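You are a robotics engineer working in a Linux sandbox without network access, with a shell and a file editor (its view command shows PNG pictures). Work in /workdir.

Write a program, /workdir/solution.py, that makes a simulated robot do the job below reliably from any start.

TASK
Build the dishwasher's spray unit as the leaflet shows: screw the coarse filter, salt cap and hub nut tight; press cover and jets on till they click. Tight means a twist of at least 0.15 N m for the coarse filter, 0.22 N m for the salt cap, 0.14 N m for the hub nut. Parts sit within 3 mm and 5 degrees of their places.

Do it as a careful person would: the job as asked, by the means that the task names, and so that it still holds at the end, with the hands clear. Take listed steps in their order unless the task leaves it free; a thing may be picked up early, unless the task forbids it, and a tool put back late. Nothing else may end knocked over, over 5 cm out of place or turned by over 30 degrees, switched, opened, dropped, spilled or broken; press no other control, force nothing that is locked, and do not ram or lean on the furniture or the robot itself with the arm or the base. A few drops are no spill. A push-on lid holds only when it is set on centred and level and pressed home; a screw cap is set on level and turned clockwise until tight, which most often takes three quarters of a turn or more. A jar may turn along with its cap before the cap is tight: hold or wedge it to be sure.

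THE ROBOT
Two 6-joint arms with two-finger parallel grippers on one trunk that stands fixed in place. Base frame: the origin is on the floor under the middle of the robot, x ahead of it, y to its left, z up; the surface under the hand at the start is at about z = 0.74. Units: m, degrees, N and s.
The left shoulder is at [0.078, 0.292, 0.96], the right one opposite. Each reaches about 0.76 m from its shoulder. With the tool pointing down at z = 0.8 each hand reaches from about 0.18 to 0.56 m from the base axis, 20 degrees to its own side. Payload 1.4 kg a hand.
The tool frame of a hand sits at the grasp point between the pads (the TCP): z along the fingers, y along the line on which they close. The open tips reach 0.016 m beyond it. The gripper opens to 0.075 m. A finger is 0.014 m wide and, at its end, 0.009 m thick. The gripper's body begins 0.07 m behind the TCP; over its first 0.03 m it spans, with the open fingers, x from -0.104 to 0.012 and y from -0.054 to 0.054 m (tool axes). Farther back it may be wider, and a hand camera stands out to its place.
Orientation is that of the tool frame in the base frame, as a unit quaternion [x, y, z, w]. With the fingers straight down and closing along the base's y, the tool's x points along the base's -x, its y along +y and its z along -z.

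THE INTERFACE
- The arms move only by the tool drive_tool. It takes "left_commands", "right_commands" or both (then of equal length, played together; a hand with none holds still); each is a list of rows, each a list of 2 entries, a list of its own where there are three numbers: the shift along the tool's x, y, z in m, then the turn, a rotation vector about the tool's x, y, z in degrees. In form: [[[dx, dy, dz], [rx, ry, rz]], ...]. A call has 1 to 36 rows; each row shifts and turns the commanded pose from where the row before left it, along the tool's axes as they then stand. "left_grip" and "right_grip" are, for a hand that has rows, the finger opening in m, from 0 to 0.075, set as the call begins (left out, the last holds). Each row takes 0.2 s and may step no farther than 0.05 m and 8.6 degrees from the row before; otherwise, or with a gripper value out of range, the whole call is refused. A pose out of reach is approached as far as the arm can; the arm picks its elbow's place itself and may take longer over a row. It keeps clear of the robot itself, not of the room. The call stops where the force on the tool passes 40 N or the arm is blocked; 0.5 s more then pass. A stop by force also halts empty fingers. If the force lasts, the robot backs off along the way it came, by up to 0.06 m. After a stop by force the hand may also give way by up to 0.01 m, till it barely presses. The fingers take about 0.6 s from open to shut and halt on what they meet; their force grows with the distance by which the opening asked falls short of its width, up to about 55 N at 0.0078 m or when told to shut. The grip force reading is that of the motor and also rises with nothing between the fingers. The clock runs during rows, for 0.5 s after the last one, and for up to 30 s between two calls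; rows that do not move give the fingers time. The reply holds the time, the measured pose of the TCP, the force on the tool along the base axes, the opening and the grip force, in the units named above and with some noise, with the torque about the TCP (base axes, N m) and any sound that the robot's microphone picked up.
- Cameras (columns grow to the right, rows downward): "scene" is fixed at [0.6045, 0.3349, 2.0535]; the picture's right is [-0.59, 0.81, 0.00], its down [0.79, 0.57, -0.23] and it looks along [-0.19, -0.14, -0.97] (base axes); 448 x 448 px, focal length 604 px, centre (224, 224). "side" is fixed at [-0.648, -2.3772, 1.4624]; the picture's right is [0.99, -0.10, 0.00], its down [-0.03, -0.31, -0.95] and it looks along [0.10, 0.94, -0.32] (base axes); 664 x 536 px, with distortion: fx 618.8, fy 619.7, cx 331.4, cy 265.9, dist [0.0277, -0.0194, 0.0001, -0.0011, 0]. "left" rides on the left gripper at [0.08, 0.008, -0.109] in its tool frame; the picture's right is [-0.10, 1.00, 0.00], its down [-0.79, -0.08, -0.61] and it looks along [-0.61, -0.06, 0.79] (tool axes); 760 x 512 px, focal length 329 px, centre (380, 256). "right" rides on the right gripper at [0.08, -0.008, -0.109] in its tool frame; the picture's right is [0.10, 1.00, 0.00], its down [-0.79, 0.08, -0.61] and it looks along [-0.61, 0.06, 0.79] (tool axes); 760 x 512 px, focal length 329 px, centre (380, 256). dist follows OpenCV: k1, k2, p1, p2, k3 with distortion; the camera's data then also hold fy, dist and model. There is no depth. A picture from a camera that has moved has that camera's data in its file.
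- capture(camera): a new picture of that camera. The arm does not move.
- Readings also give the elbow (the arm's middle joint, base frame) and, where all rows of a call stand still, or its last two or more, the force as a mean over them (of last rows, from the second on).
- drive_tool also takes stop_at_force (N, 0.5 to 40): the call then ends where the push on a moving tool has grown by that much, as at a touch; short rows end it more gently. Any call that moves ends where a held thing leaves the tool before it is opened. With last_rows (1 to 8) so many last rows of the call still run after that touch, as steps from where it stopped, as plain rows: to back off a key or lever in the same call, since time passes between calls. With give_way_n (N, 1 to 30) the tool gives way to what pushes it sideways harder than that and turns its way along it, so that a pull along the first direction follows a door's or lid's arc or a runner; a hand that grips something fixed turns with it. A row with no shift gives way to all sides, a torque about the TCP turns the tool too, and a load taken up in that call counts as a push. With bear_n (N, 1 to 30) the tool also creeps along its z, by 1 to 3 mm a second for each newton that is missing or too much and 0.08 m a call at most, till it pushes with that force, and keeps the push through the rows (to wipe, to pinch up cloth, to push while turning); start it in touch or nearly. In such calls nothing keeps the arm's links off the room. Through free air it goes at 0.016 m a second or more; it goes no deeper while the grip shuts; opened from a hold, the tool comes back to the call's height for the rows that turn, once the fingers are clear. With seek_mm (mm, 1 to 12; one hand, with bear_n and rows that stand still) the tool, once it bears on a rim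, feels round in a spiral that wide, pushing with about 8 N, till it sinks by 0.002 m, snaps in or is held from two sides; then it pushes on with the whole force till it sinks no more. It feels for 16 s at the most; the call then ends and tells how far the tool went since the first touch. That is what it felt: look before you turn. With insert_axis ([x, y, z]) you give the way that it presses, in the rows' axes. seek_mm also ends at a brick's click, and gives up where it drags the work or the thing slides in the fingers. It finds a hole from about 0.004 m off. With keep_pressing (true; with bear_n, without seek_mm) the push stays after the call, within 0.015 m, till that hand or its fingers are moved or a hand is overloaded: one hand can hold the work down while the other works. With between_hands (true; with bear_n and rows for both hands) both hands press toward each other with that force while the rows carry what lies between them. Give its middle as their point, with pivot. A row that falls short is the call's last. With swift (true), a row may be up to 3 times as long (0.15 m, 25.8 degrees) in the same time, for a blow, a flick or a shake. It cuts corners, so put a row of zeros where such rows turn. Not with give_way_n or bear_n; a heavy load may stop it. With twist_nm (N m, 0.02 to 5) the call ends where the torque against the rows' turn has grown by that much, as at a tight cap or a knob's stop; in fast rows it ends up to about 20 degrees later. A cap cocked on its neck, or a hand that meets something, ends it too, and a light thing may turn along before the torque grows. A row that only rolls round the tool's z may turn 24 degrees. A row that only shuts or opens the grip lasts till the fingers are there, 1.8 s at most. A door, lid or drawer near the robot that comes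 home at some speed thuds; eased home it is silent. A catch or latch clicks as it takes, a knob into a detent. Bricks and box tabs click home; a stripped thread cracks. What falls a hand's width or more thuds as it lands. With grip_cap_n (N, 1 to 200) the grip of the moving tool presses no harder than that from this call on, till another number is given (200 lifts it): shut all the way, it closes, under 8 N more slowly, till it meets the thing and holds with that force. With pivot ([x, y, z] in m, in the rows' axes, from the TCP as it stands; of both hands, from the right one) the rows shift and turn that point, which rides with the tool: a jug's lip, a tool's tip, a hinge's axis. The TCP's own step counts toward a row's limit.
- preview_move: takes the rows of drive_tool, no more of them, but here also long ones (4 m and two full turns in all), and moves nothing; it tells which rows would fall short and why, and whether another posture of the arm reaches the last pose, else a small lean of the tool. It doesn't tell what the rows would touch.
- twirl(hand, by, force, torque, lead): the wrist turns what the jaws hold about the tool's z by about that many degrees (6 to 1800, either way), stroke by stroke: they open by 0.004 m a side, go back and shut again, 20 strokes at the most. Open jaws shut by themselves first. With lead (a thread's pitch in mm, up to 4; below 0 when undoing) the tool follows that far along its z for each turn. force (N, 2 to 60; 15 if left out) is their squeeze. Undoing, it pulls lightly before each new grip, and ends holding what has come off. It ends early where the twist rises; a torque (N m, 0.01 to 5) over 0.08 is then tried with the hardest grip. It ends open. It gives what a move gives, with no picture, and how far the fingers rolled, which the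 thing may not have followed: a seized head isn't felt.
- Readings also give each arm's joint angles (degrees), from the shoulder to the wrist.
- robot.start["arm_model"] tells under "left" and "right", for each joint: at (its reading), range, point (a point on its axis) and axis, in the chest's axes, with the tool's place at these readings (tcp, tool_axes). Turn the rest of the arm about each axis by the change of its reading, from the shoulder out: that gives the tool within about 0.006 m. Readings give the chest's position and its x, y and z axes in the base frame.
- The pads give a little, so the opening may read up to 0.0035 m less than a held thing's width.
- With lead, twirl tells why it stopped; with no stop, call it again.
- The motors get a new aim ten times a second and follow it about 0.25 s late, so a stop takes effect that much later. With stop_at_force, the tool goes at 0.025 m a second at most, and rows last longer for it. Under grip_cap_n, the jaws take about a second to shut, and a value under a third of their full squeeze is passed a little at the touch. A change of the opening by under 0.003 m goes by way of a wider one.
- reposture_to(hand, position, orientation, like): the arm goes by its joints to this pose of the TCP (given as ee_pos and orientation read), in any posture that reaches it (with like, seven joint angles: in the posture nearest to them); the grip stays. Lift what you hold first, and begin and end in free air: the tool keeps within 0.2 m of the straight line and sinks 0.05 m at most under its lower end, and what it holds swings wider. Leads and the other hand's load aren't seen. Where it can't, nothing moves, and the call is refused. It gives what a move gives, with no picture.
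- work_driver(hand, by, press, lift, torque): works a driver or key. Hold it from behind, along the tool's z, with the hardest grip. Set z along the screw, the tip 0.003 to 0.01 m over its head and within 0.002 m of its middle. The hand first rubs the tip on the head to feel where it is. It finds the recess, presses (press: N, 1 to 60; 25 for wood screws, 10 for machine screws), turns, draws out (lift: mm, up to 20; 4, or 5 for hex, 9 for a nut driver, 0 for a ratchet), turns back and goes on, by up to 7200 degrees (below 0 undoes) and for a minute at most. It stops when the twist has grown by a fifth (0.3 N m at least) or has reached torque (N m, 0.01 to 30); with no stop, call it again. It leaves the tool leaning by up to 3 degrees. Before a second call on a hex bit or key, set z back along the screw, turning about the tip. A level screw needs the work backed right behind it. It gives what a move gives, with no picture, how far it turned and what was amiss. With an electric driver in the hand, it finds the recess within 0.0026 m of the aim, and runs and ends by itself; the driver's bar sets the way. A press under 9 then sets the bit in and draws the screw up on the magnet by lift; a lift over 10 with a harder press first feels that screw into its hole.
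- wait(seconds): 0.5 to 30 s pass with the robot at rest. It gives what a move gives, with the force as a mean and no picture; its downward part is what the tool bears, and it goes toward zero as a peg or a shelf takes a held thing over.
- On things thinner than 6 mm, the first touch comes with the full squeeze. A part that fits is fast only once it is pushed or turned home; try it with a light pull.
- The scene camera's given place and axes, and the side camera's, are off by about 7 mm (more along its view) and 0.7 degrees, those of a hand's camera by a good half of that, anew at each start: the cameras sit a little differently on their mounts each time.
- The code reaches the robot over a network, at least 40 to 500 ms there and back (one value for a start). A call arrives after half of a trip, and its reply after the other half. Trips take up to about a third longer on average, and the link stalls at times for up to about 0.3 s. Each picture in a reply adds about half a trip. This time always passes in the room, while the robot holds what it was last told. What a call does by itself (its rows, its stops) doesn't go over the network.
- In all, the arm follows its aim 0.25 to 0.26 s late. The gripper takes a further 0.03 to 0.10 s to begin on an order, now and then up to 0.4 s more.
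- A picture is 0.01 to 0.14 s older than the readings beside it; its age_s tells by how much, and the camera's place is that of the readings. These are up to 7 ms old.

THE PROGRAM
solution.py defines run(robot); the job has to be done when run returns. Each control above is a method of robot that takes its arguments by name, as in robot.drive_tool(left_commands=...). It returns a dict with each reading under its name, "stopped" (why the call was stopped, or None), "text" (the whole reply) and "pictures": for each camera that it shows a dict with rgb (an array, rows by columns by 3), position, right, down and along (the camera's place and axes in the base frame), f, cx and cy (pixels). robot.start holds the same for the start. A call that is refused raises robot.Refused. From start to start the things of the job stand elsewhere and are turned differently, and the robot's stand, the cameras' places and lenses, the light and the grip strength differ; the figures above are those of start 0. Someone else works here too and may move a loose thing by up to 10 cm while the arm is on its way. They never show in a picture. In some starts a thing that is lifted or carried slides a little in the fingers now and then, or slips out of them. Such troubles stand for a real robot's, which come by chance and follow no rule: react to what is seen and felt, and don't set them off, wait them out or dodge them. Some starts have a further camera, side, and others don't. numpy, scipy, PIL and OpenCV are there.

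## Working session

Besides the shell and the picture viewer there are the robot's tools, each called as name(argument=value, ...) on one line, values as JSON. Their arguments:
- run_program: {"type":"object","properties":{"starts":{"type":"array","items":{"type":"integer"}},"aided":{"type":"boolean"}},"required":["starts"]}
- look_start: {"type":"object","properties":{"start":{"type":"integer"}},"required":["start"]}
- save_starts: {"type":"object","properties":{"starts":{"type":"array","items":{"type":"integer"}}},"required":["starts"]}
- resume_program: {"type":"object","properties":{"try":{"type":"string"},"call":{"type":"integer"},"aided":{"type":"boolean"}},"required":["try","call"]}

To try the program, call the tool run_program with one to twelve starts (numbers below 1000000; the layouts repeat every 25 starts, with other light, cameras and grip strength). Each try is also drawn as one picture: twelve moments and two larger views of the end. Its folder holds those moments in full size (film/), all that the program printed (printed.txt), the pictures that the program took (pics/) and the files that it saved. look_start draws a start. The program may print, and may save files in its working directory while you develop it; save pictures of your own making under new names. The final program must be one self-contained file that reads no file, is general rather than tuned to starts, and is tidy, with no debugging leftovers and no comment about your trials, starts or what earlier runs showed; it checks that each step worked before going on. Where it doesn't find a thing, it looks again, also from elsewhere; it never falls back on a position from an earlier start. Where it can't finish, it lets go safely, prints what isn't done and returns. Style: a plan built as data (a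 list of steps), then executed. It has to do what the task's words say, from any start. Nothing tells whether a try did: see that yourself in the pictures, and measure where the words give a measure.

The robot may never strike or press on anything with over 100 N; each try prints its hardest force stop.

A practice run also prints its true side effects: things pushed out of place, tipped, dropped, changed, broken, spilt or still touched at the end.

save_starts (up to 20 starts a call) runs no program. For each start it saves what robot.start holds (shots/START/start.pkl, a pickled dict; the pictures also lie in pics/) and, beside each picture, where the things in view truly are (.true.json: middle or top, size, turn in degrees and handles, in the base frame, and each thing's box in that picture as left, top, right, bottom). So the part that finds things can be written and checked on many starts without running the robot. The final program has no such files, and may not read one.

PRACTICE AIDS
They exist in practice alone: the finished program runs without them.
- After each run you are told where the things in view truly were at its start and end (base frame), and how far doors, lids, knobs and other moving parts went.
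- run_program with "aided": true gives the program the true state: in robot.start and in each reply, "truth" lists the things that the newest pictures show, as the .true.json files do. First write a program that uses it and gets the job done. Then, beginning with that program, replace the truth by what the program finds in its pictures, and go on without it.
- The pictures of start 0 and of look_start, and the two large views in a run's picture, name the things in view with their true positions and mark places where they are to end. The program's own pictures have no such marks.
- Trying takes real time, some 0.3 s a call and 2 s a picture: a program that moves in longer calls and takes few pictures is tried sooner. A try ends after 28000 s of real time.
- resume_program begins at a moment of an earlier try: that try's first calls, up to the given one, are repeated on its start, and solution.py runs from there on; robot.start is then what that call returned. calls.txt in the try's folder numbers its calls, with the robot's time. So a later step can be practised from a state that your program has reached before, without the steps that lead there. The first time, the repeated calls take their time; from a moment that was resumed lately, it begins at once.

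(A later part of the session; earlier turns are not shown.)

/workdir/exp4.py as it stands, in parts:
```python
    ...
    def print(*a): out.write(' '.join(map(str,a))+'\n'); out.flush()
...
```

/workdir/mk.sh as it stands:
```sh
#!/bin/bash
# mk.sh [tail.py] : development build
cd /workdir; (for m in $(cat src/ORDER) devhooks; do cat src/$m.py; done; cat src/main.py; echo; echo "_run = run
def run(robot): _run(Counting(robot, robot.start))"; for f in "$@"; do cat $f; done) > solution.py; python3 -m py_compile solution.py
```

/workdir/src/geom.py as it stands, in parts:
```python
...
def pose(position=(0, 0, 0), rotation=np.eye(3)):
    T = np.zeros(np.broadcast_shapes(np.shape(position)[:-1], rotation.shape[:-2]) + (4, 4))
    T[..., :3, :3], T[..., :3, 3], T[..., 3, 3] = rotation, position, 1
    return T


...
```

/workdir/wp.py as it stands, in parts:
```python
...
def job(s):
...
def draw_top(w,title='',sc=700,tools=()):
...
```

```bash
cd /workdir; cat src/vision.py src/world.py
```

```text
# ---------------------------------------------------------------- pictures

OPPONENT = np.float32([(1 / 3, 1 / 3, 1 / 3), (1, -1, 0), (0.5, 0.5, -1)])


def spread(shift, degrees):
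    """A covariance for a pose: shift in mm and turn in degrees, each as one number or one for each axis."""
    return np.diag(np.r_[np.ones(3) * shift / 1000, np.radians(np.ones(3) * degrees)] ** 2 + 1e-12)


def reframed(covariance, rotation):
    both = np.kron(np.eye(2), rotation)
    return both @ covariance @ both.T


def sample(image, pixels):
    flat = pixels.astype(np.float32).reshape(len(pixels), -1, 2)
    return cv2.remap(image, flat, None, cv2.INTER_LINEAR, borderMode=cv2.BORDER_REPLICATE).reshape(pixels.shape[:-1] + image.shape[2:])


def contrast(step, cue):
    """How well colour steps (inside minus outside) agree with the cues; with no cue, any step counts."""
    return np.where(cue.any(-1), np.sum(step * cue, -1), np.linalg.norm(step * (1, 1.3, 1.3), axis=-1))


def hidden(eye, points, things, margin=0.001):
    """Which points lie behind the things, given as pairs of shape and pose."""
    behind = np.zeros(len(points), bool)
    for shape, at in things:
        behind |= shape.hides(apply(inverse(at), eye), apply(inverse(at), points), margin)
    return behind


@dataclass
class Fit:
    pose: np.ndarray
    information: np.ndarray = None
    share: float = 0.0
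    count: int = 0

    def good(self, share=0.6, count=12):
        return self.share >= share and self.count >= count


class Picture:
    """A hand camera's picture, white-balanced on the grey fingers, with that camera's pose and the pixels that they leave free."""

    def __init__(self, shot, camera, mount, width):
        self.f, self.centre, self.camera = shot["f"], np.array([shot["cx"], shot["cy"]]) - 0.5, mount
        hand = np.zeros(shot["rgb"].shape[:2], np.uint8)
        for side in (1, -1):
            beyond = np.array([(0.006, 0.026, -0.060), (0.006, 0.026, -0.085), (-0.06, 0.002, -0.085), (-0.06, 0.002, -0.04)])
            corners = np.vstack([finger_corners(width, side), (beyond + (0, width / 2, 0)) * (1, side, 1)])
            cv2.fillPoly(hand, [np.int32(self.project(corners) + 0.5)], 1)
        grey = np.median(shot["rgb"][:380][hand[:380] > 0], 0) + 1
        self.rgb = shot["rgb"].astype(np.float32) * np.float32(grey.mean() / grey)
        self.colour = self.rgb @ OPPONENT.T
        rail = self.project([(0.006, -0.07, -0.058), (0.006, 0.07, -0.058), (0.006, 0.07, -0.1), (0.006, -0.07, -0.1)])
        cv2.fillPoly(hand, [np.int32(rail)], 1)
        self.free = cv2.dilate(hand, np.ones((7, 7), np.uint8)) == 0
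        self.free[:2] = self.free[430:] = self.free[:, :2] = self.free[:, -2:] = False
        self.camera = camera

    def project(self, points):
        local = apply(inverse(self.camera), points)
        return local[..., :2] / np.maximum(local[..., 2:], 0.005) * self.f + self.centre

    def shows(self, pixels):
        whole = np.clip(pixels + 0.5, 0, np.array(self.free.shape[::-1]) - 1).astype(int)
        return self.free[whole[..., 1], whole[..., 0]]

    def screens(self, shape, at, others):
        """Those of the other things that may stand between the camera and this one."""
        def cone(shape, at):
            ray = apply(at, shape.bounds.mean(0)) - self.camera[:3, 3]
            sine = np.linalg.norm(np.ptp(shape.bounds, axis=0)) / 2 / np.linalg.norm(ray)
            return unit(ray), np.arcsin(sine) if sine < 1 else np.pi
        ray, half = cone(shape, at)
        return [other for other in others if np.arccos(min(1, cone(*other)[0] @ ray)) < half + cone(*other)[1] + 0.05]

    def edges(self, shape, at, others=(), masked=True):
        """The shape's edge points that should show: their indices, places, pixels and outward normals in the picture."""
        eye = apply(inverse(at), self.camera[:3, 3])
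        local, out, seen = shape.outline(eye)
        seen &= ~shape.hides(eye, local + 0.0008 * out + 0.002 * unit(eye - local))
        points = apply(at, local)
        pixels = self.project(points)
        if masked:
            seen &= self.shows(pixels)
        seen[seen] = ~hidden(self.camera[:3, 3], points[seen], others)
        index = np.flatnonzero(seen)
        along = unit(self.project(apply(at, local[index] + 1e-4 * shape.edges[index, 3:6])) - pixels[index])
        normals = along[:, ::-1] * (-1, 1)
        outward = self.project(apply(at, local[index] + 1e-4 * out[index])) - pixels[index]
        return index, points[index], pixels[index], normals * np.sign(np.sum(normals * outward, 1, keepdims=True))

    def probe(self, pixels, normals, offsets):
        """The colours across each edge point at these offsets, averaged a little along the edge."""
        along = normals[:, ::-1] * (-1, 1)
        line = pixels[:, None] + offsets[:, None] * normals[:, None]
        return sum(sample(self.colour, line + step * along[:, None]) for step in (-1.2, 0, 1.2)) / 3

    def sweep(self, shape, at, reach, others=(), masked=True):
        """Slides the shape's outline over the picture, up to reach pixels: the best score and its shift."""
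        index, _, pixels, normals = self.edges(shape, at, others, masked)
        if len(index) < 8:
            return 0.0, np.zeros(2)
        keep = slice(None, None, 1 + len(index) // 110)
        pixels, normals, cues = pixels[keep], normals[keep], shape.edges[index[keep], 14:]
        steps = np.linspace(-reach, reach, 2 * min(15, int(reach / 1.5 + 0.99)) + 1)
        shifts = np.stack(np.meshgrid(steps, steps), -1).reshape(-1, 2)
        gap = max(1.8, reach / 15)
        moved = pixels[:, None] + shifts
        step = sample(self.colour, moved - gap * normals[:, None]) - sample(self.colour, moved + gap * normals[:, None])
        strength = np.maximum(contrast(step, cues[:, None]), 0)
        score = np.mean(strength / (strength + 25) * (self.shows(moved) if masked else 1), 0)
        best = np.argmax(score * (1 - 0.1 * np.sum(shifts ** 2, 1) / max(reach, 1) ** 2))
        return score[best], shifts[best]

    def fit(self, shape, start, covariance, others=(), reach=0.0, masked=True, guess=None):
        """The pose near start (known to within covariance) at which the shape's edges lie on the picture's."""
        at, stiffness, bias = start if guess is None else guess, np.linalg.inv(covariance), 0.0
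        prior = np.block([[stiffness, np.zeros((6, 1))], [np.zeros((1, 6)), 1 / 0.25 ** 2]])
        others = self.screens(shape, at, others)
        shift = self.sweep(shape, at, reach, others, masked)[1] if reach else np.zeros(2)
        for span in (7, 5, 4, 3, 2.5, 2, 2) if reach else (4, 3, 2.5, 2, 2):
            index, points, pixels, normals = self.edges(shape, at, others, masked)
            if len(index) < 6:
                return Fit(start)
            offsets = np.arange(-span - 1.5, span + 1.6, 0.5)
            colours = self.probe(pixels + shift, normals, offsets)
            strength = contrast(colours[:, :-4] - colours[:, 4:], shape.edges[index, None, 14:])
            before, middle, after = strength[:, :-2], strength[:, 1:-1], strength[:, 2:]
            peaks = np.where((middle >= before) & (middle > after), np.maximum(middle, 0), 0)
            best = np.arange(len(index)), np.argmax(np.sqrt(peaks) * np.exp(-(offsets[3:-3] / span) ** 2), 1)
            fine = 0.25 * (before[best] - after[best]) / (before[best] - 2 * middle[best] + after[best] - 1e-6)
            gaps = offsets[3:-3][best[1]] + np.clip(fine, -0.25, 0.25) + normals @ shift - bias
            clear = np.clip((peaks[best] - 4) / 16, 0, 1)

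            local = apply(inverse(self.camera), points)
            slope = np.c_[normals, -np.sum(normals * local[:, :2], 1) / local[:, 2]] * self.f / local[:, 2:] @ self.camera[:3, :3].T
            jacobian = np.c_[slope, np.cross(points - at[:3, 3], slope), np.ones(len(index))]
            misses, error = gaps - normals @ shift, np.r_[difference(at, start), bias]
            for _ in range(3):
                weights = clear / (1 + (misses / (0.35 * span)) ** 2) ** 2 / 0.7 ** 2
                normal = jacobian.T @ (weights[:, None] * jacobian)
                step = np.linalg.solve(normal + prior, jacobian.T @ (weights * gaps) - prior @ error)
                misses = gaps - jacobian @ step
            at, bias, shift = nudged(at, step[:6]), bias + step[6], np.zeros(2)
        hits = (np.abs(misses) < 1.0) & (clear > 0.15)
        information = normal[:6, :6] - np.outer(normal[:6, 6], normal[:6, 6]) / (normal[6, 6] + prior[6, 6])
        return Fit(at, information, hits.mean(), int(hits.sum()))

    def plan(self, height, low, high, cell, others=(), steep=0.45):
        """This picture's colours as seen from straight above on a level plane, where they are valid, and their places."""
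        xs, ys = (np.arange(a, b, cell) for a, b in zip(low, high))
        points = np.stack([*np.meshgrid(xs, ys, indexing="ij"), np.full((len(xs), len(ys)), height)], -1)
        pixels = self.project(points)
        valid = self.shows(pixels) & (unit(self.camera[:3, 3] - points)[..., 2] > steep)
        valid[valid] = ~hidden(self.camera[:3, 3], points[valid], others)
        return sample(cv2.blur(self.colour, (2, 2)), pixels + 0.5), valid, points


def ring_mean(image, valid, inner, outer, cell):
    """The mean of a plan view over a ring around each cell, and the share of that ring that is valid."""
    size = int(outer / cell + 1)
    radius = np.hypot(*np.mgrid[-size:size + 1, -size:size + 1]) * cell
    kernel = np.float32(np.clip((outer - radius) / cell + 0.5, 0, 1) * (np.clip((radius - inner) / cell + 0.5, 0, 1) if inner else 1))
    total, share = (cv2.filter2D(np.float32(a), -1, kernel / kernel.sum(), borderType=cv2.BORDER_CONSTANT) for a in (image * valid, valid))
    return total / np.maximum(share, 0.05), share


def peaks_of(score, least, apart, most):
    """The cells of the highest peaks of a score, apart cells from each other."""
    score, found = score.copy(), []
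    while len(found) < most and score.max() > least:
        i, j = np.unravel_index(np.argmax(score), score.shape)
        found.append((i, j))
        score[max(0, i - apart):i + apart + 1, max(0, j - apart):j + apart + 1] = least
    return found


def find_tub(picture):
    """Looks for the salt neck, a light ring with dark inside and around it, and turns the tub's outline about it."""
    cell, fits = 0.002, []
    colour, valid, points = picture.plan(NECK_TOP, (-0.3, -0.7), (0.4, 0.7), cell)
    light = np.log(colour[..., 0] + 10)
    (inside, _), (ring, seen), (around, _) = (ring_mean(light, valid, *band, cell) for band in ((0, 0.012), (0.016, 0.020), (0.025, 0.031)))
    for i, j in peaks_of((ring - np.maximum(inside, around)) * (seen > 0.6), 0.12, 10, 3):
        starts = [pose(points[i, j] - turn(Z, angle) @ (*NECK, NECK_TOP), turn(Z, angle)) for angle in range(-80, 81, 4)]
        scores = np.array([[picture.sweep(TUB, at, 9)[0] * len(picture.edges(TUB, at)[0]) ** 0.5] for at in starts])
        for k, _ in peaks_of(scores, 0, 1, 3):
            fit = picture.fit(TUB, starts[k], spread(10, 3), reach=10)
            fits.append(picture.fit(TUB, starts[k], spread(10, 3), reach=4, guess=fit.pose))
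            if fits[-1].good(0.86, 150):
                return fits[-1]
    return Fit(pose())


def find_fingers(picture, width, depths):
    """Where the tool lies in a picture whose camera stands at its supposed mount."""
    shape, view = fingers_shape(width), picture.camera[:3, 2]
    starts = sorted((pose(depth * view) for depth in depths), key=lambda at: -picture.sweep(shape, at, 30, masked=False)[0])
    fits = [picture.fit(shape, pose(), spread(4, 0.3), reach=30, masked=False, guess=start) for start in starts[:3]]
    fits = [picture.fit(shape, pose(), spread(4, 0.3), reach=4, masked=False, guess=fit.pose) for fit in fits]
    return max(fits, key=lambda fit: fit.count)


def likeness(colour, paint):
    """From 0 to 1, how well the colours of a plan view match a paint. White must also outshine its surroundings."""
    light = colour[..., 0]
    match = np.clip(1.6 - np.linalg.norm(colour[..., 1:] / (3 * light[..., None] + 10) - paint[:2], axis=-1) / paint[2], 0, 1)
    if paint is WHITE_PAINT:
        match *= np.clip(5 * light / (cv2.medianBlur(np.uint8(np.minimum(light, 255)), 35) + 1.0) - 5.1, 0, 1)
    return match


@lru_cache(maxsize=None)
def stencil(kind, angle, cell):
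    """A filter that weighs a part's top view against a band around it."""
    size = int(kind.radius / cell) + 6
    grid = np.stack([*np.mgrid[-size:size + 1, -size:size + 1] * cell, np.zeros((2 * size + 1,) * 2)], -1)
    inside = np.uint8(kind.shape.hides(100 * Z, grid.reshape(-1, 3) @ turn(Z, angle)).reshape(grid.shape[:2]))
    away = cv2.distanceTransform(1 - inside, cv2.DIST_L2, 3)
    band = (away > 1.5) & (away < 5)
    return np.float32(inside / inside.sum() - band / band.sum())


def candidates(picture, kind, level, area, others):
    """The poses within an area, standing at that level, at which the picture has a patch of a part's colour and form."""
    cell = 0.002 if kind.radius < 0.05 else 0.004
    colour, valid, points = picture.plan(level + kind.face, *area, cell, others)
    match = np.float32((likeness(colour, kind.paint) - 0.5) * valid)
    angles = np.arange(0, kind.period or 1, 5 if kind.radius > 0.12 else 10)
    scores = np.array([cv2.filter2D(match, -1, stencil(kind, angle, cell), borderType=cv2.BORDER_CONSTANT) for angle in angles])
    for i, j in peaks_of(scores.max(0), 0.33, int(kind.radius / cell), 4):
        starts = [pose(points[i, j] - kind.face * Z, turn(Z, angle)) for angle in angles[scores[:, i, j] > 0.9 * scores[:, i, j].max()]]
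        near = picture.screens(kind.shape, starts[0], others)
        yield max(starts, key=lambda at: picture.sweep(kind.shape, at, 4, near)[0]) if kind.period else starts[0]


def painted(picture, kind, at, others):
    """Whether a part's visible top has its colour; a white one must be lighter than the ground on all sides."""
    reach = np.ones(2) * max(kind.radius, 0.036)
    colour, valid, points = picture.plan(at[2, 3] + kind.face, at[:2, 3] - reach, at[:2, 3] + reach, 0.002, others, 0.2)
    match, colour, points = likeness(colour, kind.paint)[valid], colour[valid], apply(inverse(at), points[valid]) * (1, 1, 0)
    top = kind.shape.hides(100 * Z, points, -0.001)
    if not top.any() or match[top].mean() < 0.5:
        return False
    if kind.paint is WHITE_PAINT:
        band, sector = np.abs(np.hypot(*points.T[:2]) - kind.radius - 0.005) < 0.003, angle_about(Z, X, points) // 45
        return all(np.median(colour[band & (sector == k), 0]) < 0.93 * np.median(colour[top, 0]) for k in np.unique(sector[band]))
    return True


# ---------------------------------------------------------------- what stands where

@dataclass(eq=False)
class Part:
    kind: Kind
    pose: np.ndarray = None   # in the tub's frame; None while it is not known
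    loose: bool = True        # False once it is in a hand or mounted
    shunned: tuple = ()       # poses of the tool in which taking it has failed


class Scene:
    """The parts' places as the pictures so far have shown them."""

    def __init__(self, trunk):
        self.fixed = [(TUB, pose()), (FIXTURES, pose()), LEAFLET, (TRUNK, trunk)]
        self.parts = [Part(kind) for kind in KINDS.values() for _ in range(2 if "jet" in kind.name else 1)]
        self.rest = self.named("washer rest")[0]

    def named(self, name):
        return [part for part in self.parts if part.kind.name == name]

    def things(self, *but):
        return self.fixed + [(part.kind.shape, part.pose) for part in self.parts if part.pose is not None and part not in but]

    def level(self, kind, at):
        """The height at which a part would stand there: on the bench, or for a ring on the rest's bar."""
        if kind.face > 0.007 or kind.period:
            return 0.0
        return REST_TOP * (self.rest.pose is None or np.all(np.abs(apply(inverse(self.rest.pose), at[:3, 3])[:2]) < (0.062, 0.014)))

    def recognise(self, picture, part, at, flattest=0.5):
        """The part's pose if the picture shows it at about that one, and whether the place was in plain view."""
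        kind, others = part.kind, picture.screens(part.kind.shape, at, self.things(part))
        whole = len(picture.edges(kind.shape, at, masked=False)[0])
        shown = len(picture.edges(kind.shape, at, others)[0]) / max(whole, 1)
        steep = unit(picture.camera[:3, 3] - at[:3, 3])[2]
        if shown < 0.55 or steep < flattest:
            return None, False
        doubt = spread((8, 8, 1.5 * (kind.radius > 0.05)), (0, 0, 8 * bool(kind.period)))
        fit = picture.fit(kind.shape, at, doubt, others, reach=9)
        if kind.period:
            fit = picture.fit(kind.shape, at, doubt, others, reach=3, guess=fit.pose)
        if fit.good(0.64, 0.45 * whole) and (painted(picture, kind, fit.pose, others) or part.pose is not None and fit.share > 0.82):
            return fit.pose, True
        return None, shown > 0.8 and steep > 0.6

    def free(self, part, at):
        """Whether the part could stand there without being inside a fixture or a larger thing."""
        core, smaller = apply(at, part.kind.spheres[:, :3]), [p for p in self.parts[self.parts.index(part):] if p.kind is not part.kind]
        return all(np.mean(shape.distance(apply(inverse(there), core)) < 0) < 0.25 for shape, there in self.things(part, *smaller))

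    def update(self, picture):
        """Follows the loose parts that a picture shows and searches it for missing ones. Returns those it saw."""
        seen = []
        for part in (part for part in self.parts if part.loose):
            found = None
            if part.pose is not None:
                part.pose[2, 3] = self.level(part.kind, part.pose)
                found, plain = self.recognise(picture, part, part.pose)
                if plain or not self.free(part, part.pose):
                    part.pose = found
            if part.pose is None:
                part.pose = found = self.search(picture, part)
            if found is not None:
                seen.append(part)
        return seen

    def search(self, picture, part):
        for level in {self.level(part.kind, self.rest.pose), 0.0} if self.rest.pose is not None else {self.level(part.kind, pose())}:
            for at in candidates(picture, part.kind, level, AREA, self.fixed[:1]):
                if self.level(part.kind, at) == level and self.free(part, at):
                    found = self.recognise(picture, part, at)[0]
                    if found is not None and self.free(part, found):
                        return found
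        return None
```

```bash
cd /workdir; cat src/planner.py src/job.py src/main.py src/devhooks.py; cat exp13.py; cat ed.py f.sh nt.sh wp.py wpa.sh
```

```text
# ---------------------------------------------------------------- choosing poses and ways

TIP = 0.016         # from the grasp point to the fingertips
HOVER = 0.07        # from where a part is looked at before it is gripped
YAWS = pose(rotation=turn(Z, np.arange(0.0, 360, 6)))
TILTS = (0, 7, -7, 14, -14, 21, -21, 28, 34, 39, 43)
SKIM = 0.009        # the height at which a cup is drawn over the bench and the tub's feet
NEVER = 1e3         # the cost of what cannot be done


class Failure(Exception):
    """A step, or an attempt at it, cannot go on."""


def attitude(yaw, tilt):
    """The tool pointing down, leaning toward its camera by tilt."""
    return turn(Z, np.asarray(yaw, float)) @ turn(-Y, np.asarray(tilt, float)) @ DOWN


def hold_for(grip, yaw, tilt, roll=0.0):
    """The tool's pose in a part's frame: its fingertips at the grip's height, and their pads across the part's middle."""
    rotation = attitude(0, tilt)
    lowest = min((rotation @ (x, 0, TIP))[2] for x in (-0.007, 0.007))
    pad = rotation @ (0, 0, TIP - 0.005)
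    return pose((*grip.xy, grip.height), turn(Z, float(yaw)) @ turn(X, float(roll))) @ pose((-pad[0], 0, -lowest), rotation)


def gaps(tools, spheres, things, ground=0.0):
    """For each pose of the tool, how far each of its spheres stays from the bench and the things, up to 0.04 m."""
    centres, radii = np.ascontiguousarray(apply(tools, spheres[:, :3]).reshape(-1, 3).T), np.tile(spheres[:, 3], len(tools))
    nearest = np.minimum(centres[2] - ground, radii + 0.04)
    for shape, at in things:
        local = at[:3, :3].T @ centres - (at[:3, 3] @ at[:3, :3])[:, None]
        near = np.maximum(shape.bounds[0, :, None] - local, local - shape.bounds[1, :, None]).max(0) < nearest
        if near.any():
            nearest[near] = np.minimum(nearest[near], shape.distance(local[:, near].T))
    return (nearest - radii).reshape(len(tools), len(spheres))


def strain(arm, tools):
    """The cost of tool poses for the joints: it grows toward their limits and toward a straight elbow."""
    joints = arm.aim(tools)
    slack = arm.chain.slack(joints)
    return np.where(slack > 1, 4 / np.maximum(slack, 1) + np.maximum(50 - joints[..., 2], 0) / 15 + np.abs(joints[..., 5]) / 400, NEVER)


def cost_of(arm, ways, width, things):
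    """The cost of short ways of the hand, given as (choices, poses along the way, 4, 4)."""
    spheres = hand_spheres(width)
    costs, room = np.zeros(len(ways)), np.full((len(ways), len(spheres)), 0.04)
    for tools in np.swapaxes(ways, 0, 1):
        left = costs < NEVER
        if left.any():
            costs[left] = np.maximum(costs[left], strain(arm, tools[left]))
            left = costs < NEVER
            room[left] = np.minimum(room[left], gaps(tools[left], spheres, things))
            costs[room.min(1) < -0.0005] = NEVER
    tightest = room[:, spheres[:, 2] < -0.015].min(1)
    return costs + np.sum(np.clip(1 - room / 0.012, 0, 2) ** 3, 1) + 12 * np.clip(1 - tightest / 0.007, 0, 2) ** 2


def screened(camera, kind, at, things):
    """The share of a part's outline that the things hide from a camera."""
    local, _, seen = kind.shape.outline(apply(inverse(at), camera[:3, 3]))
    return hidden(camera[:3, 3], apply(at, local[seen][::3]), things).mean()


def pick_costs(arm, kind, places, grip, hold, things):
    """The cost of gripping a part at each of these places, coming along the fingers with the part in view."""
    tools = places @ hold
    ways = [tools @ pose(-back * Z) for back in (0, 0.015, 0.04, HOVER)] + [shifted(tools, 0.02 * Z)]
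    costs = cost_of(arm, np.stack(ways, 1), grip.opening, things)
    for k in np.flatnonzero(costs < min(costs.min() + 3, NEVER)):
        costs[k] += 3 * screened(ways[3][k] @ arm.mount(), kind, places[k], things[:1])
    return costs


def place_costs(arm, places, grip, hold, rise, things, swing=0):
    """The cost of bringing a held part down on each of these places from that height, turning it and letting it go."""
    ways = [shifted(places @ hold, up * Z) for up in np.linspace(0, rise, 3)]
    ways += [places @ pose(rotation=turn(Z, -angle)) @ hold for angle in np.linspace(0, swing, int(np.ceil(abs(swing) / 33)) + 1)[1:]]
    return cost_of(arm, np.stack(ways, 1), grip.opening, things)


def route(arm, goal, spheres, things, pace):
    """Joints that lead up, across and down to a pose, clear of the things and above any that may have been moved."""
    start, ways = arm.tool, []
    allowed = min(0.012, gaps(np.array([start, goal]), spheres, things).min()) - 0.003
    ground = 0.05 if np.linalg.norm(difference(goal, start) * (1, 1, 0, 0.1, 0.1, 0.1)) > 0.03 else -1
    for height in np.arange(min(start[2, 3], goal[2, 3]), 0.36, 0.025):
        above, beyond = (shifted(T, max(0, height - T[2, 3]) * Z) for T in (start, goal))
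        legs = arm.line(start, above, pace), arm.line(beyond, goal, pace)
        for via in [], [pose(beyond[:3, 3], above[:3, :3])], [pose(above[:3, 3], beyond[:3, :3])]:
            stops = [above, *via, beyond]
            across = np.vstack([arm.sweep(a, b, pace) for a, b in zip(stops, stops[1:])])
            path = np.vstack([legs[0], across, legs[1]])
            needed = gaps(arm.true(path), spheres, things).min() - allowed
            wished = gaps(arm.true(across), spheres, things, ground).min() - 0.02 if ground > 0 else 0
            if min(needed, wished) >= 0:
                return path
            ways.append((3 * min(needed, 0) + min(wished, 0) - 0.02 * height, needed, path))
    _, needed, path = max(ways, key=lambda way: way[0])
    if needed < -0.012:
        raise Failure("no free way for the " + arm.hand + " hand")
    return path


def sidestep(arm, hand, load, things):
    """The level shift after which a part that was just gripped can rise freely, as from under the tub's edge."""
    shifts = np.array([0 * X] + [far * turn(Z, angle) @ X for far in (0.008, 0.016, 0.03, 0.045) for angle in range(0, 360, 30)])
    costs = []
    for shift in shifts:
        along = gaps(shifted(arm.tool, np.linspace(0, 1, 4)[:, None] * shift + 0.003 * Z), np.vstack([hand, load]), things, -1).min(1)
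        rising = shifted(arm.tool, shift + np.arange(0.012, 0.1, 0.012)[:, None] * Z)
        room = gaps(rising, np.vstack([hand, load]), things, -1).min()
        costs.append(np.linalg.norm(shift) + 6 * max(0, 0.006 - room) + 6 * max(0, min(along[0], 0.004) - along.min())
                     + 0.1 * (not arm.reaches(rising[0])))
    return shifts[np.argmin(costs)]


def viewpoints(arm, cells, things):
    """Poses from which a hand can look over the bench, and which cells each of them shows well."""
    x, y, yaw, tilt = (g.ravel() for g in np.meshgrid(np.arange(-0.15, 0.25, 0.06), np.arange(-0.35, 0.36, 0.07), np.arange(0, 360, 30), (0, 15, 30)))
    tools = pose(np.c_[x, y, np.full(len(x), 0.17)], attitude(yaw, tilt))
    tools = tools[arm.chain.slack(arm.aim(tools)) > 5]
    tools = tools[gaps(tools, hand_spheres(OPEN), things).min(1) > 0.025]
    return tools, np.array([in_view(tool @ arm.mount(), cells, things) for tool in tools])


def in_view(camera, cells, things):
    """Which cells a hand's camera sees steeply, from near by and clear of its fingers."""
    local = apply(inverse(camera), cells)
    across, down = (local[:, :2] / np.maximum(local[:, 2:], 0.01)).T
    far = np.linalg.norm(local, axis=1)
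    shown = (np.abs(across) < 1.0) & (-0.7 < down) & (down < -0.12) & (far < 0.45) & (camera[2, 3] > 0.68 * far)
    shown[shown] = ~hidden(camera[:3, 3], cells[shown], things, 0.004)
    return shown


# ---------------------------------------------------------------- looking

class Workplace:
    """The two arms, what they know of themselves and of the bench, and their moves through free air."""

    def __init__(self, robot):
        self.robot, self.arms = robot, [Arm(robot, hand) for hand in ("left", "right")]
        self.calibration = Calibration(self.arms)
        self.scene = Scene(inverse(self.calibration.tub))
        self.cells = np.stack(np.meshgrid(*(np.arange(a + 0.05, b - 0.02, 0.015) for a, b in zip(*AREA)), 0.008), -1).reshape(-1, 3)
        self.views = {}

    def obstacles(self, arm, *but):
        other = self.arms[arm.side > 0]
        return self.scene.things(*but) + [(Shape([((-0.11, -0.06, -0.3), (0.1, 0.06, 0.02))]), other.tool)]

    def load(self, arm):
        """The spheres of what the hand holds, in the tool's frame."""
        if arm.part is None:
            return np.zeros((0, 4))
        return np.c_[apply(inverse(arm.hold), arm.part.kind.spheres[:, :3]), arm.part.kind.spheres[:, 3]]

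    def travel(self, arm, goal, width=OPEN):
        """Brings a hand to a pose in free air, after the other one has made room."""
        self.park(self.arms[arm.side > 0])
        arm.parked = False
        self.fly(arm, goal, width)

    def park(self, arm):
        if not arm.parked:
            goals = inverse(self.calibration.tub) @ pose([(0.24, arm.side * y, 1.03) for y in (0.365, 0.33, 0.295, 0.26)], attitude(arm.side * 20, 0))
            self.fly(arm, goals[np.argmax(np.minimum(gaps(goals, hand_spheres(OPEN), self.scene.fixed).min(1), 0.015))], OPEN)
            arm.parked = True

    def fly(self, arm, goal, width):
        spheres = np.vstack([hand_spheres(arm.width if arm.part else width), self.load(arm)])
        path = route(arm, goal, spheres, self.obstacles(arm), 0.03 if arm.part else 0.04)
        if arm.follow(path, None if arm.part else width):
            raise Failure(f"the {arm.hand} hand was stopped on its way: {arm.reply['stopped']}")
        arm.settle(goal, 0.003, 2)

    def picture(self, arm, shot, joints=None):
        return Picture(shot, arm.true(arm.joints if joints is None else joints) @ arm.mount(), arm.mount(), arm.width)

    def look(self, arm):
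        """Takes a picture and learns from the fingers and the tub in it how the arm truly stands."""
        shot, calibration = arm.capture(), self.calibration
        if arm.width > OPEN - 0.003:
            picture = Picture(shot, arm.mount(), arm.mount(), arm.width)
            if calibration.seen(arm, False):
                fit = picture.fit(fingers_shape(arm.width), pose(), spread(2, 0.3), reach=4, masked=False)
            else:
                fit = find_fingers(picture, arm.width, np.arange(-0.012, 0.013, 0.002))
            if fit.good(0.7):
                calibration.add(arm, picture.camera, fit, False)
                if calibration.seen(arm, False) == 1:
                    calibration.solve()
        picture, known = self.picture(arm, shot), calibration.seen(arm, True)
        others = self.scene.things()[3:] + ([(arm.part.kind.shape, arm.tool @ inverse(arm.hold))] if arm.part else [])
        doubt = spread(12, 3) if known < 3 else spread(4, 0.8)
        fit = picture.fit(TUB, pose(), doubt, others, reach=(45, 25, 20, 10)[min(known, 3)])
        fit = picture.fit(TUB, pose(), doubt, others, reach=4, guess=fit.pose)
        if not known and not fit.good(0.86, 150):
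            fit = find_tub(picture)
        note("look", arm.hand, "tub %.2f %d" % (fit.share, fit.count), mm(fit.pose))
        if fit.good(0.84, 70):
            calibration.add(arm, picture.camera, fit, True)
            calibration.solve()
            self.scene.fixed[3] = TRUNK, inverse(calibration.tub)
        return shot

    def facing(self, arm, target, distance, yaws, part=None):
        """A free pose in reach from which the hand's camera looks down on a point, and on a part there, if there is one."""
        rotations = attitude(*(g.ravel() for g in np.meshgrid(yaws, (0, 10, 20, 30, 40))))
        tools = pose(target - distance * rotations[:, :, 2], rotations)
        costs = strain(arm, tools) - 10 * unit((tools @ arm.mount())[:, :3, 3] - target)[:, 2]
        costs += NEVER * (gaps(tools, hand_spheres(OPEN), self.scene.things()).min(1) < 0.025)
        for k in np.flatnonzero(costs < NEVER / 2) if part else ():
            costs[k] += 30 * screened(tools[k] @ arm.mount(), part.kind, part.pose, self.scene.things(part))
        return tools[np.argmin(costs)] if costs.min() < NEVER / 2 else None

    def calibrate(self):
        """Finds the tub, and has each hand look at it from several sides."""
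        for arm in self.arms:
            if arm.tool[2, 3] < 0.25:
                arm.go(shifted(arm.tool, (0.26 - arm.tool[2, 3]) * Z), 0.03)
            self.look(arm)
        for y in 0, -0.2, 0.2, -0.1, 0.1:
            if not any(self.calibration.seen(arm, True) for arm in self.arms):
                arm = self.arms[y <= 0]
                self.travel(arm, self.facing(arm, np.array([0, y, 0.06]), 0.22, range(0, 360, 15)))
                self.look(arm)
        shots, target = [], np.array([0, -0.02, 0.08])
        for arm in self.arms:
            for k, (yaw, distance) in enumerate(((-60, 0.15), (60, 0.15), (0, 0.11), (-30, 0.18), (30, 0.18), (0, 0.2))):
                goal = self.facing(arm, target, distance, [yaw + angle_about(Z, X, target - apply(arm.stand, arm.chain.points[0]))])
                if goal is not None and (k < 3 or self.calibration.seen(arm, True) < 3):
                    self.travel(arm, goal)
                    shots.append((arm, self.look(arm), arm.joints))
            if self.calibration.seen(arm, True) < 2:
                raise Failure(f"the {arm.hand} hand's camera does not find the tub")
        return [self.picture(*shot) for shot in shots]

    def survey(self, wanted, pictures=()):
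        """Looks over the bench, each time where most is still unseen, till the wanted parts are all found."""
        solid = self.scene.fixed[:1] + self.scene.fixed[3:]
        for arm in self.arms:
            if arm not in self.views:
                self.views[arm] = viewpoints(arm, self.cells, self.scene.fixed)
        unseen, used = np.ones(len(self.cells)), {arm: np.zeros(len(self.views[arm][0]), bool) for arm in self.arms}
        for picture in pictures:
            self.scene.update(picture)
            unseen[in_view(picture.camera, self.cells, solid)] *= 0.2
        for _ in range(24):
            if all(part.pose is not None for part in wanted):
                return
            gains = {arm: (self.views[arm][1] @ unseen) * ~used[arm] * (0.6 if arm.parked else 1) for arm in self.arms}
            arm = max(self.arms, key=lambda arm: gains[arm].max())
            best = np.argmax(gains[arm])
            used[arm][best] = True
            unseen[self.views[arm][1][best]] *= 0.1
            self.travel(arm, self.views[arm][0][best])
            self.scene.update(self.picture(arm, self.look(arm)))
            note("survey", arm.hand, [part.kind.name for part in wanted if part.pose is None])


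def run(robot):
    job, open_steps = Job(robot), list(PLAN)
    try:
        job.survey(job.scene.parts, job.calibrate())
        while open_steps:
            job.do(open_steps[0])
            del open_steps[0]
        print("The spray unit is built.")
    except (Failure, robot.Refused) as trouble:
        print(f"Gave up at '{open_steps[0]}': {trouble}.")
        print("Not done:", ", ".join(str(step) for step in open_steps if step.part or step is PLAN[-1]))
    job.withdraw()


# ---------------------------------------------------------------- development only
import os, pickle, time
np.set_printoptions(precision=2, suppress=True, linewidth=200)
_dev = {"calls": 0, "out": None, "t": 0}
def note(*a):
    if _dev["out"] is None: _dev["out"] = open("notes.txt", "w")
    _dev["out"].write(f"[{_dev['calls']} {_dev['t']:.0f}s] " + " ".join(map(str, a)) + "\n"); _dev["out"].flush()
def mm(T, B=None):
    return np.round(difference(T, pose() if B is None else B) * ([1000] * 3 + [57.3] * 3), 1)
class Counting:
    def __init__(self, robot, start): self._r, self.start, self.Refused = robot, start, robot.Refused
    def __getattr__(self, name):
        def call(**k):
            _dev["calls"] += 1
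            r = getattr(self._r, name)(**k); _dev["t"] = r.get("time_s", _dev["t"]); _dev["last"] = r
            if r.get("stopped") and "as much as" not in r["stopped"] and "amount asked" not in r["stopped"]: note("STOP", r["stopped"])
            return r
        return call
def checkpoint(w, tag):
    st = dict(start=w.robot.start, calls=_dev["calls"], tag=tag, place=w.calibration.place, parts=[{k: v for k, v in vars(p).items() if k != "kind"} for p in w.scene.parts],
              arms=[dict(errors=a.errors, leaning=a.leaning, mount_offsets=a.mount_offsets, hold=a.hold, parked=a.parked, grip=vars(a.grip) if hasattr(a,"grip") else None) for a in w.arms],
              held=[w.scene.parts.index(a.part) if a.part else None for a in w.arms], sightings=[w.calibration.sightings[a] for a in w.arms])
    st["start"] = {k: ({n: {q: u for q, u in p.items() if q != "rgb"} for n, p in v.items()} if k == "pictures" else v) for k, v in st["start"].items()}
    pickle.dump(st, open(f"state_{_dev['calls']:04d}.pkl", "wb")); note("checkpoint", tag)
def begin(robot, cls):
    """-> workplace, tag of the checkpoint resumed from (None for a fresh start)"""
    if robot.start["time_s"] < 0.01: return cls(Counting(robot, robot.start)), None
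    st = pickle.load(open(open("/workdir/tmp/resume.txt").read().strip(), "rb")); _dev["calls"] = st["calls"]
    w = cls(Counting(robot, st["start"])); w.calibration.place = st["place"]; w.scene.fixed[3] = TRUNK, inverse(w.calibration.tub)
    for p, d in zip(w.scene.parts, st["parts"]): vars(p).update(d)
    for a, d, h, s in zip(w.arms, st["arms"], st["held"], st["sightings"]):
        vars(a).update(d); a.grip = d.get("grip") and Grip(**d["grip"]); a.calibrate(a.errors, w.calibration.tub); a.part = None if h is None else w.scene.parts[h]; w.calibration.sightings[a] = s
    r = w.robot.wait(seconds=0.5)
    for a in w.arms: a.read(r)
    return w, st["tag"]
def snap(name, picture, items, z=2, box=(180, 60, 580, 380)):
    im = cv2.resize(np.clip(picture.rgb[:, :, ::-1], 0, 255).astype('uint8'), None, fx=z, fy=z, interpolation=cv2.INTER_CUBIC)
    for k, (shape, at) in enumerate(items):
        for u in picture.edges(shape, at, [o for o in items if o[1] is not at])[2]: cv2.circle(im, np.int32(((u + .5) * z - .5) * 16), 12, [(0, 255, 0), (255, 0, 255), (0, 255, 255)][k % 3], -1, cv2.LINE_AA, 4)
    cv2.imwrite(f"v{_dev['calls']:04d}_{name}.jpg", im[box[1] * z:box[3] * z, box[0] * z:box[2] * z], [1, 90])
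def said(r):
    return [l[:150] for l in r["text"].splitlines() if not l.startswith(("left", "right", "chest", "time_s", "head pan"))]
_look = Workplace.look
def _logged(self, arm, *a, **k):
    shot = _look(self, arm, *a, **k)
    pickle.dump(dict(shot={n: v for n, v in shot.items() if n != "rgb"}, camera=arm.tool @ arm.mount(), mount=arm.mount(), width=arm.width, tub=self.calibration.tub, hand=arm.hand, sum=int(shot["rgb"].sum()),
                     poses=[p.pose for p in self.scene.parts], loose=[p.loose for p in self.scene.parts], held=self.scene.parts.index(arm.part) if arm.part else None, hold=arm.hold), open(f"look_{_dev['calls']:04d}.pkl", "wb"))
    return shot
Workplace.look = _logged

def dither(arm, goal, amps=(1.5, 1.3, 1.15, 1.0, 0.85, 0.7, 0.55), n=2):
    target = arm.aim(goal); commands = [arm.joints + PLAY * arm.leaning]
    signs = np.array([1, 1, 1, 1, 1, 1])
    for k, a in enumerate(amps): commands += [target + (-1) ** k * a * PLAY * signs] * n
    commands += [target]
    arm.leaning = np.zeros(6)
    poses = arm.chain.forward(np.array(commands)); rows = []
    for A, B in zip(poses, poses[1:]):
        step = difference(B, A); back = A[:3, :3].T
        rows.append([(back @ step[:3]).tolist(), np.degrees(back @ step[3:]).tolist()])
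    arm.call(rows)

def jet_probe(w):
    w.survey(w.scene.parts, w.calibrate())
    for step in PLAN[8:12]: w.do(step)
    for s in PLAN[:8]:
        if s.part: w.placed[s] = None
    spray = w.scene.named('spray arm')[0]
    step = PLAN[12]
    part = min(w.scene.named(step.part), key=lambda p: ease_of(w.arms, p, w.scene.things(p)))
    carry = w.fetch(part, lambda: w.mounts(step, part)); arm = carry.arm
    offs = [(0, 0), (0, 0), (1, 0), (-1, 0), (0, 1), (0, -1), (2, 0), (-2, 0), (0, 2), (0, -2), (0, 0), (3, 0), (-3, 0)]
    for rnd in range(2):
      for k, off in enumerate(offs):
        st = step if rnd == 0 else PLAN[14]
        base = w.base(st)[1]
        seats = shifted(w.seats(st), .003 * Z)
        costs = place_costs(arm, seats, arm.grip, arm.hold, .017, w.scene.things())
        rel = np.array([angle_about(Z, base[:3, 0], s[:3, 0]) for s in seats])
        want = 90 if rnd == 0 else 45
        costs += np.abs(wrap(np.abs(wrap(rel, 180)) - want)) / 5
        target = seats[costs.argmin()]
        seat = inverse(base) @ shifted(target, -0.003 * Z)
        for _ in range(2):
            over = shifted(w.base(st)[1] @ seat, 0.017 * Z)
            w.travel(arm, over @ arm.hold)
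            picture = w.check_hold(arm)
            base = w.refit(picture, st, w.scene.things() + [(arm.part.kind.shape, arm.held)])
            if base is not None and np.linalg.norm((base @ seat - arm.held)[:2, 3]) < 0.004: break
        if base is None: note('nobase'); continue
        seat = base @ seat
        def rel_(): return np.round(np.r_[(arm.held - seat)[:3, 3] @ np.c_[unit(arm.tool[:3, 0] * (1, 1, 0)), arm.tool[:3, 1], Z] * 1000], 1)
        shift = (off[0] * unit(arm.tool[:3, 0] * (1, 1, 0)) + off[1] * arm.tool[:3, 1]) / 1000
        goal = shifted(seat, 0.009 * Z + shift) @ arm.hold
        log = []
        arm.go(goal, 0.005); log.append(rel_())
        for _ in range(3):
            dither(arm, goal); log.append(rel_())
            if arm.miss(goal) < 0.0003: break
        note('TRIAL', rnd, off, 'rel %.0f' % rel[costs.argmin()], *log)
        arm.sounds.clear(); log = []
        cmd = arm.tool; q0 = arm.joints; lead = arm.leaning.copy(); total = 0
        for d in (2, 2, 2, 2, 3, 4, 5, 6, 6, 6):
            if not total: arm.go(shifted(arm.tool, -d / 1000 * Z), 0.002)
            else: arm.call([[(arm.tool[:3, :3].T @ (-d / 2000 * Z)).tolist(), [0, 0, 0]]] * 2)
            total += d
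            log.append('%d:%s f%.0f%s' % (total, rel_(), arm.force[2], arm.sounds or ''))
            if total == 15 or clicked(arm.sounds) or total == 38:
                shot = w.look(arm); pic = w.picture(arm, shot)
                sp = pic.fit(spray.kind.shape, base, spread(1, (1, 2, 3)), [(arm.part.kind.shape, arm.held)] + w.scene.things(spray)[:1], reach=12)
                jt = pic.fit(arm.part.kind.shape, arm.held, reframed(spread((2, .6, .8), (.5, 1, 0)), arm.tool[:3, :3]), reach=6)
                peg = apply(sp.pose, (*st.xy, st.seat))
                log.append('<arm %.2f %s jet-peg %s>' % (sp.share, mm(sp.pose, base)[3:], np.round((jt.pose[:3, 3] - peg) @ np.c_[unit(arm.tool[:3, 0] * (1, 1, 0)), arm.tool[:3, 1], Z] * 1000, 1)))
                snap('touch', pic, [(arm.part.kind.shape, jt.pose), (spray.kind.shape, sp.pose)], 2, (280, 130, 480, 280))
            if clicked(arm.sounds): break
        note('  DOWN', *log)
        snapped = clicked(arm.sounds); log = []
        for d in (total - 8, 8, 8, 8, 8, 8, 8):
            arm.call([[(arm.tool[:3, :3].T @ (d / 3000 * Z)).tolist(), [0, 0, 0]]] * 3)
            log.append('%s f%.0f%s' % (rel_(), arm.force[2], arm.sounds or ''))
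            if rel_()[2] > 11: break
        arm.leaning = np.sign(arm.aim(shifted(arm.tool, .01 * Z)) - arm.aim(arm.tool))
        note('  UP', 'SNAP' if snapped else 'miss', arm.width, *log)
        if not arm.gripping or rel_()[2] < 8: note('lost'); return

_full = run
def run(robot):
    x = robot.start["left_ee_pos"]
    if any(np.allclose(x, y, atol=0.003) for y in PROBES):
        try: jet_probe(Job(Counting(robot, robot.start)))
        except Failure as f: print('probe failed', f)
    else: _full(robot)
def sub(f,a,b,n=1):
    f=f if '/' in f or f.endswith('.py') else f'src/{f}.py'
    s=open(f).read(); assert a in s,(f,a); open(f,'w').write(s.replace(a,b) if n==0 else s.replace(a,b,n))
def between(f,a,b,new):
    f=f if '/' in f or f.endswith('.py') else f'src/{f}.py'
    s=open(f).read(); i=s.index(a); j=s.index(b,i) if b else len(s); open(f,'w').write(s[:i]+new+s[j:])
f () 
{ 
    bash nt.sh $1 210 | awk -F'[][ ]' -v a=$2 -v b=$3 '$2>=a && $2<=b' | grep -v "^\[[0-9]* [0-9]*s\] \(down\|shut\|lifted\|located\|survey\|look\)" | sed 's/Grip(.*roll=\([-0-9]*\))/r\1/' | cut -c1-170
}
g () 
{ 
    bash nt.sh $1 210 | awk -F'[][ ]' -v a=$2 -v b=$3 '$2>=a && $2<=b' | grep -v "^\[[0-9]* [0-9]*s\] \(survey\|look\)" | sed 's/Grip(.*roll=\([-0-9]*\))/r\1/' | cut -c1-170
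}
#!/bin/bash
sed 's/stopped in row \([0-9]*\) ([a-z]* hand): the force on the tool changed by as much as was asked[^]"]*/F\1/g' /workdir/runs/$1/notes.txt | cut -c1-${2:-260}
from an8 import *
def note(*a): pass
import dev; dev.note=note
def job(s):
    r=R(); r.start=pickle.load(open(f'shots/{s}/start.pkl','rb')); tub,parts=layout(s)
    if tub is None: tub=pose((.41,.185,.74),turn(Z,float(TUB19)))
    w=Job(r); w.calibration.place=np.r_[tub[:2,3],heading(tub)]
    for a in w.arms: a.calibrate(a.errors,tub)
    S=w.scene=Scene(inverse(tub))
    for n,T in parts:
        free=[p for p in S.named(n) if p.pose is None]
        if free: free[0].pose=inverse(tub)@T
    return w
TUB19=-0.4
def draw_top(w,title='',sc=700,tools=()):
    tub=w.calibration.tub; im=np.full((int(.55*sc),int(1.1*sc),3),235,np.uint8)
    def px(P): return np.c_[(.55-P[...,1].ravel())*sc,(.65-P[...,0].ravel())*sc]
    cv2.rectangle(im,tuple(np.int32(px(np.array([.168,.43,0]))[0])),tuple(np.int32(px(np.array([0,-.43,0]))[0])),(90,90,90),-1)
    for shape,at in w.scene.things():
        if shape is TRUNK: continue
        T=tub@at; col=(0,0,0)
        for p in w.scene.parts:
            if p.pose is at: col={'orange jet':(0,120,255),'drain valve':(0,0,255),'salt cap':(0,160,0),'hub nut':(255,0,0),'fine filter':(255,120,0),'white jet':(200,0,200),'pump cover':(200,0,200)}.get(p.kind.name,(80,80,80))
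        for lo,hi in shape.boxes:
            P=apply(T,[(lo[0],lo[1],0),(hi[0],lo[1],0),(hi[0],hi[1],0),(lo[0],hi[1],0)]); cv2.polylines(im,[np.int32(px(P))],True,col,1,cv2.LINE_AA)
        for x,y,_,r,lo,hi in shape.tubes: cv2.circle(im,tuple(np.int32(px(apply(T,(x,y,0)))[0])),int(r*sc+.5),col,1 if r>.017 else -1,cv2.LINE_AA)
    return cv2.putText(im,title,(4,18),0,.6,(0,0,200),2)
def tag(c,direct,step=None): return '%s%.0f'%(c.arm.hand[0].upper() if direct else c.arm.hand[0],c.cost)+('r%d'%c.grip.roll if c.grip.roll else '')+('t%.0f'%np.degrees(np.arccos(-c.hold[2,2])) if c.hold[2,2]>-.9 or c.swing and c.hold[2,2]>-.99 else '')+('s%d'%c.swing if 0<c.swing<195 else '')+('P' if c.grip in BLADE_GRIPS else '')+('W' if c.grip.width==.038 else '')+('a' if c.grip.xy==(0.003,0) else '')
def pk(w,part,c): row.append('>'+part.kind.name.split()[0]+':'+tag(c,False)); c.arm.part=part
def la(w,arm,target): arm.part.pose=target; arm.part=None
def rk(w,cup,part,uses):
    c=w.fetch(cup,uses); c.arm.part=None; row.append('RAKE %s %s '%(np.round(part.pose[:2,3]*1000),np.round(c.target[:,:2,3]*1000).tolist())); part.pose=trailing(c.target[:,:3,3],part)
row=[]
Job.pick=pk; Job.lay_aside=la; Job.rake=rk; Job.survey=lambda *a:None
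if __name__=='__main__':
  for s in map(int,sys.argv[1:]):
    w=job(s); row=[]; t=time.process_time()
    for p in w.scene.parts:
        if p.pose is None and p.kind.grips: p.pose=pose((.15,-.33,0))
    for step in PLAN:
        if step.action=='make_room': row.append('['); w.make_room(step); row.append(']')
        if not step.part: continue
        parts=[p for p in w.scene.named(step.part) if p.loose and p.pose is not None]
        part=min(parts,key=lambda part: np.linalg.norm(part.pose[:3,3]-w.seats(step)[0,:3,3]))
        try:
            c=w.fetch(part,lambda:w.mounts(step,part)); row.pop()
            if len(tag(c,True))>2: row.append(step.part.split()[0]+':'+tag(c,True))
        except Failure as f: row.append('FAIL '+step.part+str(np.round(part.pose[:2,3]*1000)))
        part.pose,part.loose,w.placed[step]=w.seats(step)[0],False,part
    print(s,'%.0fs'%(time.process_time()-t),' '.join(row),flush=True)
(python3 wp.py $(seq 0 12) > tmp/w0.txt 2>&1 &  python3 wp.py $(seq 13 24) > tmp/w1.txt 2>&1; wait); cat tmp/w0.txt tmp/w1.txt
```

```bash
cd /workdir; ./mk.sh; cat an8.py | head -30; cat dev.py | head -80; time python3 wp.py 4
```

```text
from dev import *

class R: pass
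def setup(s):
    r=R(); r.start=pickle.load(open(f'shots/{s}/start.pkl','rb')); tub,parts=layout(s)
    if tub is None: return None
    arms=[Arm(r,h) for h in('left','right')]
    for a in arms: a.calibrate(a.errors,tub)
    S=Scene(inverse(tub))
    for n,T in parts:
        free=[p for p in S.named(n) if p.pose is None]
        if free: free[0].pose=inverse(tub)@T
    return arms,S
if __name__=='__main__':
  for s in range(25):
    x=setup(s)
    if x is None: continue
    arms,S=x; row=[]; t=time.process_time()
    for p in S.parts:
        if p.pose is None or not p.kind.grips: continue
        o=[]
        for a in arms:
            for gi,g in enumerate(p.kind.grips):
                places=p.pose@YAWS if not g.yaws else p.pose[None]
                for tilt in(0,-10,-20,10,20,30,40):
                    for yaw in g.yaws or(0,):
                        for aside in(0,.004):
                            c=pick_costs(a,p.kind,places,g,hold_for(g,yaw,tilt,aside),S.things()).min(); o.append((c+abs(tilt)/10+aside*500+gi,a.hand[0],tilt,gi,aside))
        c=min(o)
        if c[0]>5 or c[2]: row.append('%s %.0f %s t%d g%d a%d'%(p.kind.name.split()[0],c[0],c[1],c[2],c[3],c[4]*1000))
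import os; os.environ['OMP_NUM_THREADS']=os.environ['OPENBLAS_NUM_THREADS']='1'
import pickle,sys,glob,time
for _m in open('/workdir/src/ORDER').read().split(): exec(compile(open(f'/workdir/src/{_m}.py').read(),f'src/{_m}.py','exec'))
np.set_printoptions(precision=2,suppress=True,linewidth=200)
def read(pic): return pose(pic['position'],Rotation.from_matrix(np.array([pic['right'],pic['down'],pic['along']]).T).as_matrix())
def MOUNT(h):
    s=1 if h=='left' else -1
    return pose((.08,s*.00786,-.109),Rotation.from_matrix([[-s*.0974,-.787,-.6092],[.99525,-s*.0772,-s*.0594],[0,-.6121,.7908]]).as_matrix())
def canvas(pic,z=1,gain=1): return cv2.resize(np.clip(pic.rgb[:,:,::-1]*gain,0,255).astype('uint8'),None,fx=z,fy=z,interpolation=cv2.INTER_CUBIC)
def draw(im,pic,shape,at,others=(),col=(0,255,0),z=1,masked=True):
    for u in pic.edges(shape,at,others,masked)[2]: cv2.circle(im,np.int32(((u+.5)*z-.5)*16),12,col,-1,cv2.LINE_AA,4)
def montage(ims,cols,name='tmp/a.png'):
    h=max(i.shape[0] for i in ims); w=max(i.shape[1] for i in ims)
    ims=[cv2.copyMakeBorder(i,0,h-i.shape[0],0,w-i.shape[1],cv2.BORDER_CONSTANT) for i in ims]
    while len(ims)%cols: ims.append(ims[0]*0)
    cv2.imwrite('/workdir/'+name,np.vstack([np.hstack(ims[i:i+cols]) for i in range(0,len(ims),cols)]))
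from truth import things as _things
def layout(s):
    """true poses: tub, list of (name, pose)"""
    T={}
    for k in (s%25,s%25+25):
        for t in _things(k): T[t['name'],tuple(t['centre'])]=t
    T=list(T.values()); T=[t for i,t in enumerate(T) if not any(u['name']==t['name'] and np.linalg.norm(np.subtract(u['centre'],t['centre']))<.005 for u in T[:i])]
    P=lambda t:pose((*t['centre'][:2],t['foot_top_z'][0]),turn(Z,float(t['yaw'])))
    c=[t for t in T if t['name']=='crumb catcher']
    tub=P(c[0])@pose((-.41,.05,0),turn(Z,90.)) if c else None
    return tub,[(t['name'],P(t)) for t in T]
cv2.setNumThreads(1)
_sums={}
def relook(run,call):
    """-> picture, scene, record of a logged look"""
    d=pickle.load(open(f'/workdir/runs/{run}/look_{call:04d}.pkl','rb'))
    if run not in _sums: _sums[run]={int(cv2.imread(f).sum()):f for f in glob.glob(f'/workdir/runs/{run}/pics/*t.png')}
    d['shot']['rgb']=cv2.imread(_sums[run][d['sum']])[:,:,::-1]
    S=Scene(inverse(d['tub']))
    for p,T,l in zip(S.parts,d['poses'],d['loose']): p.pose,p.loose=T,l
    d['tool']=d['camera']@inverse(d['mount'])
    return Picture(d['shot'],d['camera'],d['mount'],d['width']),S,d
def looks(run): return sorted(int(f[-8:-4]) for f in glob.glob(f'/workdir/runs/{run}/look_*.pkl'))
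def mm(T,B=None): return np.round(difference(T,pose() if B is None else B)*([1000]*3+[57.3]*3),1)
4 51s >mesh:l19 mesh:L14 [ >fine:r8 >fine:l3 RAKE [-97.  55.] [[-111.0, 56.0], [-111.0, 56.0], [-111.0, 191.0], [-68.0, 216.0]]  ] coarse:L6t10 salt:R6t10s150 FAIL white jet[-106.  -15.] >white:r12
real	0m53.150s
user	0m49.540s
sys	0m3.026s
```

```bash
cd /workdir; cat > an36.py <<'E'
from wp import *
w=job(4)
print(w.calibration.place)
for p in w.scene.parts: print(p.kind.name, None if p.pose is None else np.round(p.pose[:3,3]*1000))
cv2.imwrite('tmp/a.png',draw_top(w,'4',sc=1100))
E
python3 an36.py
```

```text
[0.31 0.03 0.  ]
mesh plate [-25. 286.   0.]
spray arm [147. 159.   0.]
washer rest [ -27. -282.    0.]
fine filter [ 223. -111.    0.]
coarse filter [241. 139.   0.]
salt cap [ 200. -213.    0.]
salt seal [ -25. -250.   14.]
bearing washer [ -29. -324.   14.]
hub nut [ 140. -334.    0.]
pump cover [171. -33.   0.]
drain valve [ -50. -166.    0.]
orange jet [-97.  55.   0.]
orange jet [   4. -183.    0.]
white jet [ -98. -232.    0.]
white jet [-106.  -15.    0.]
```

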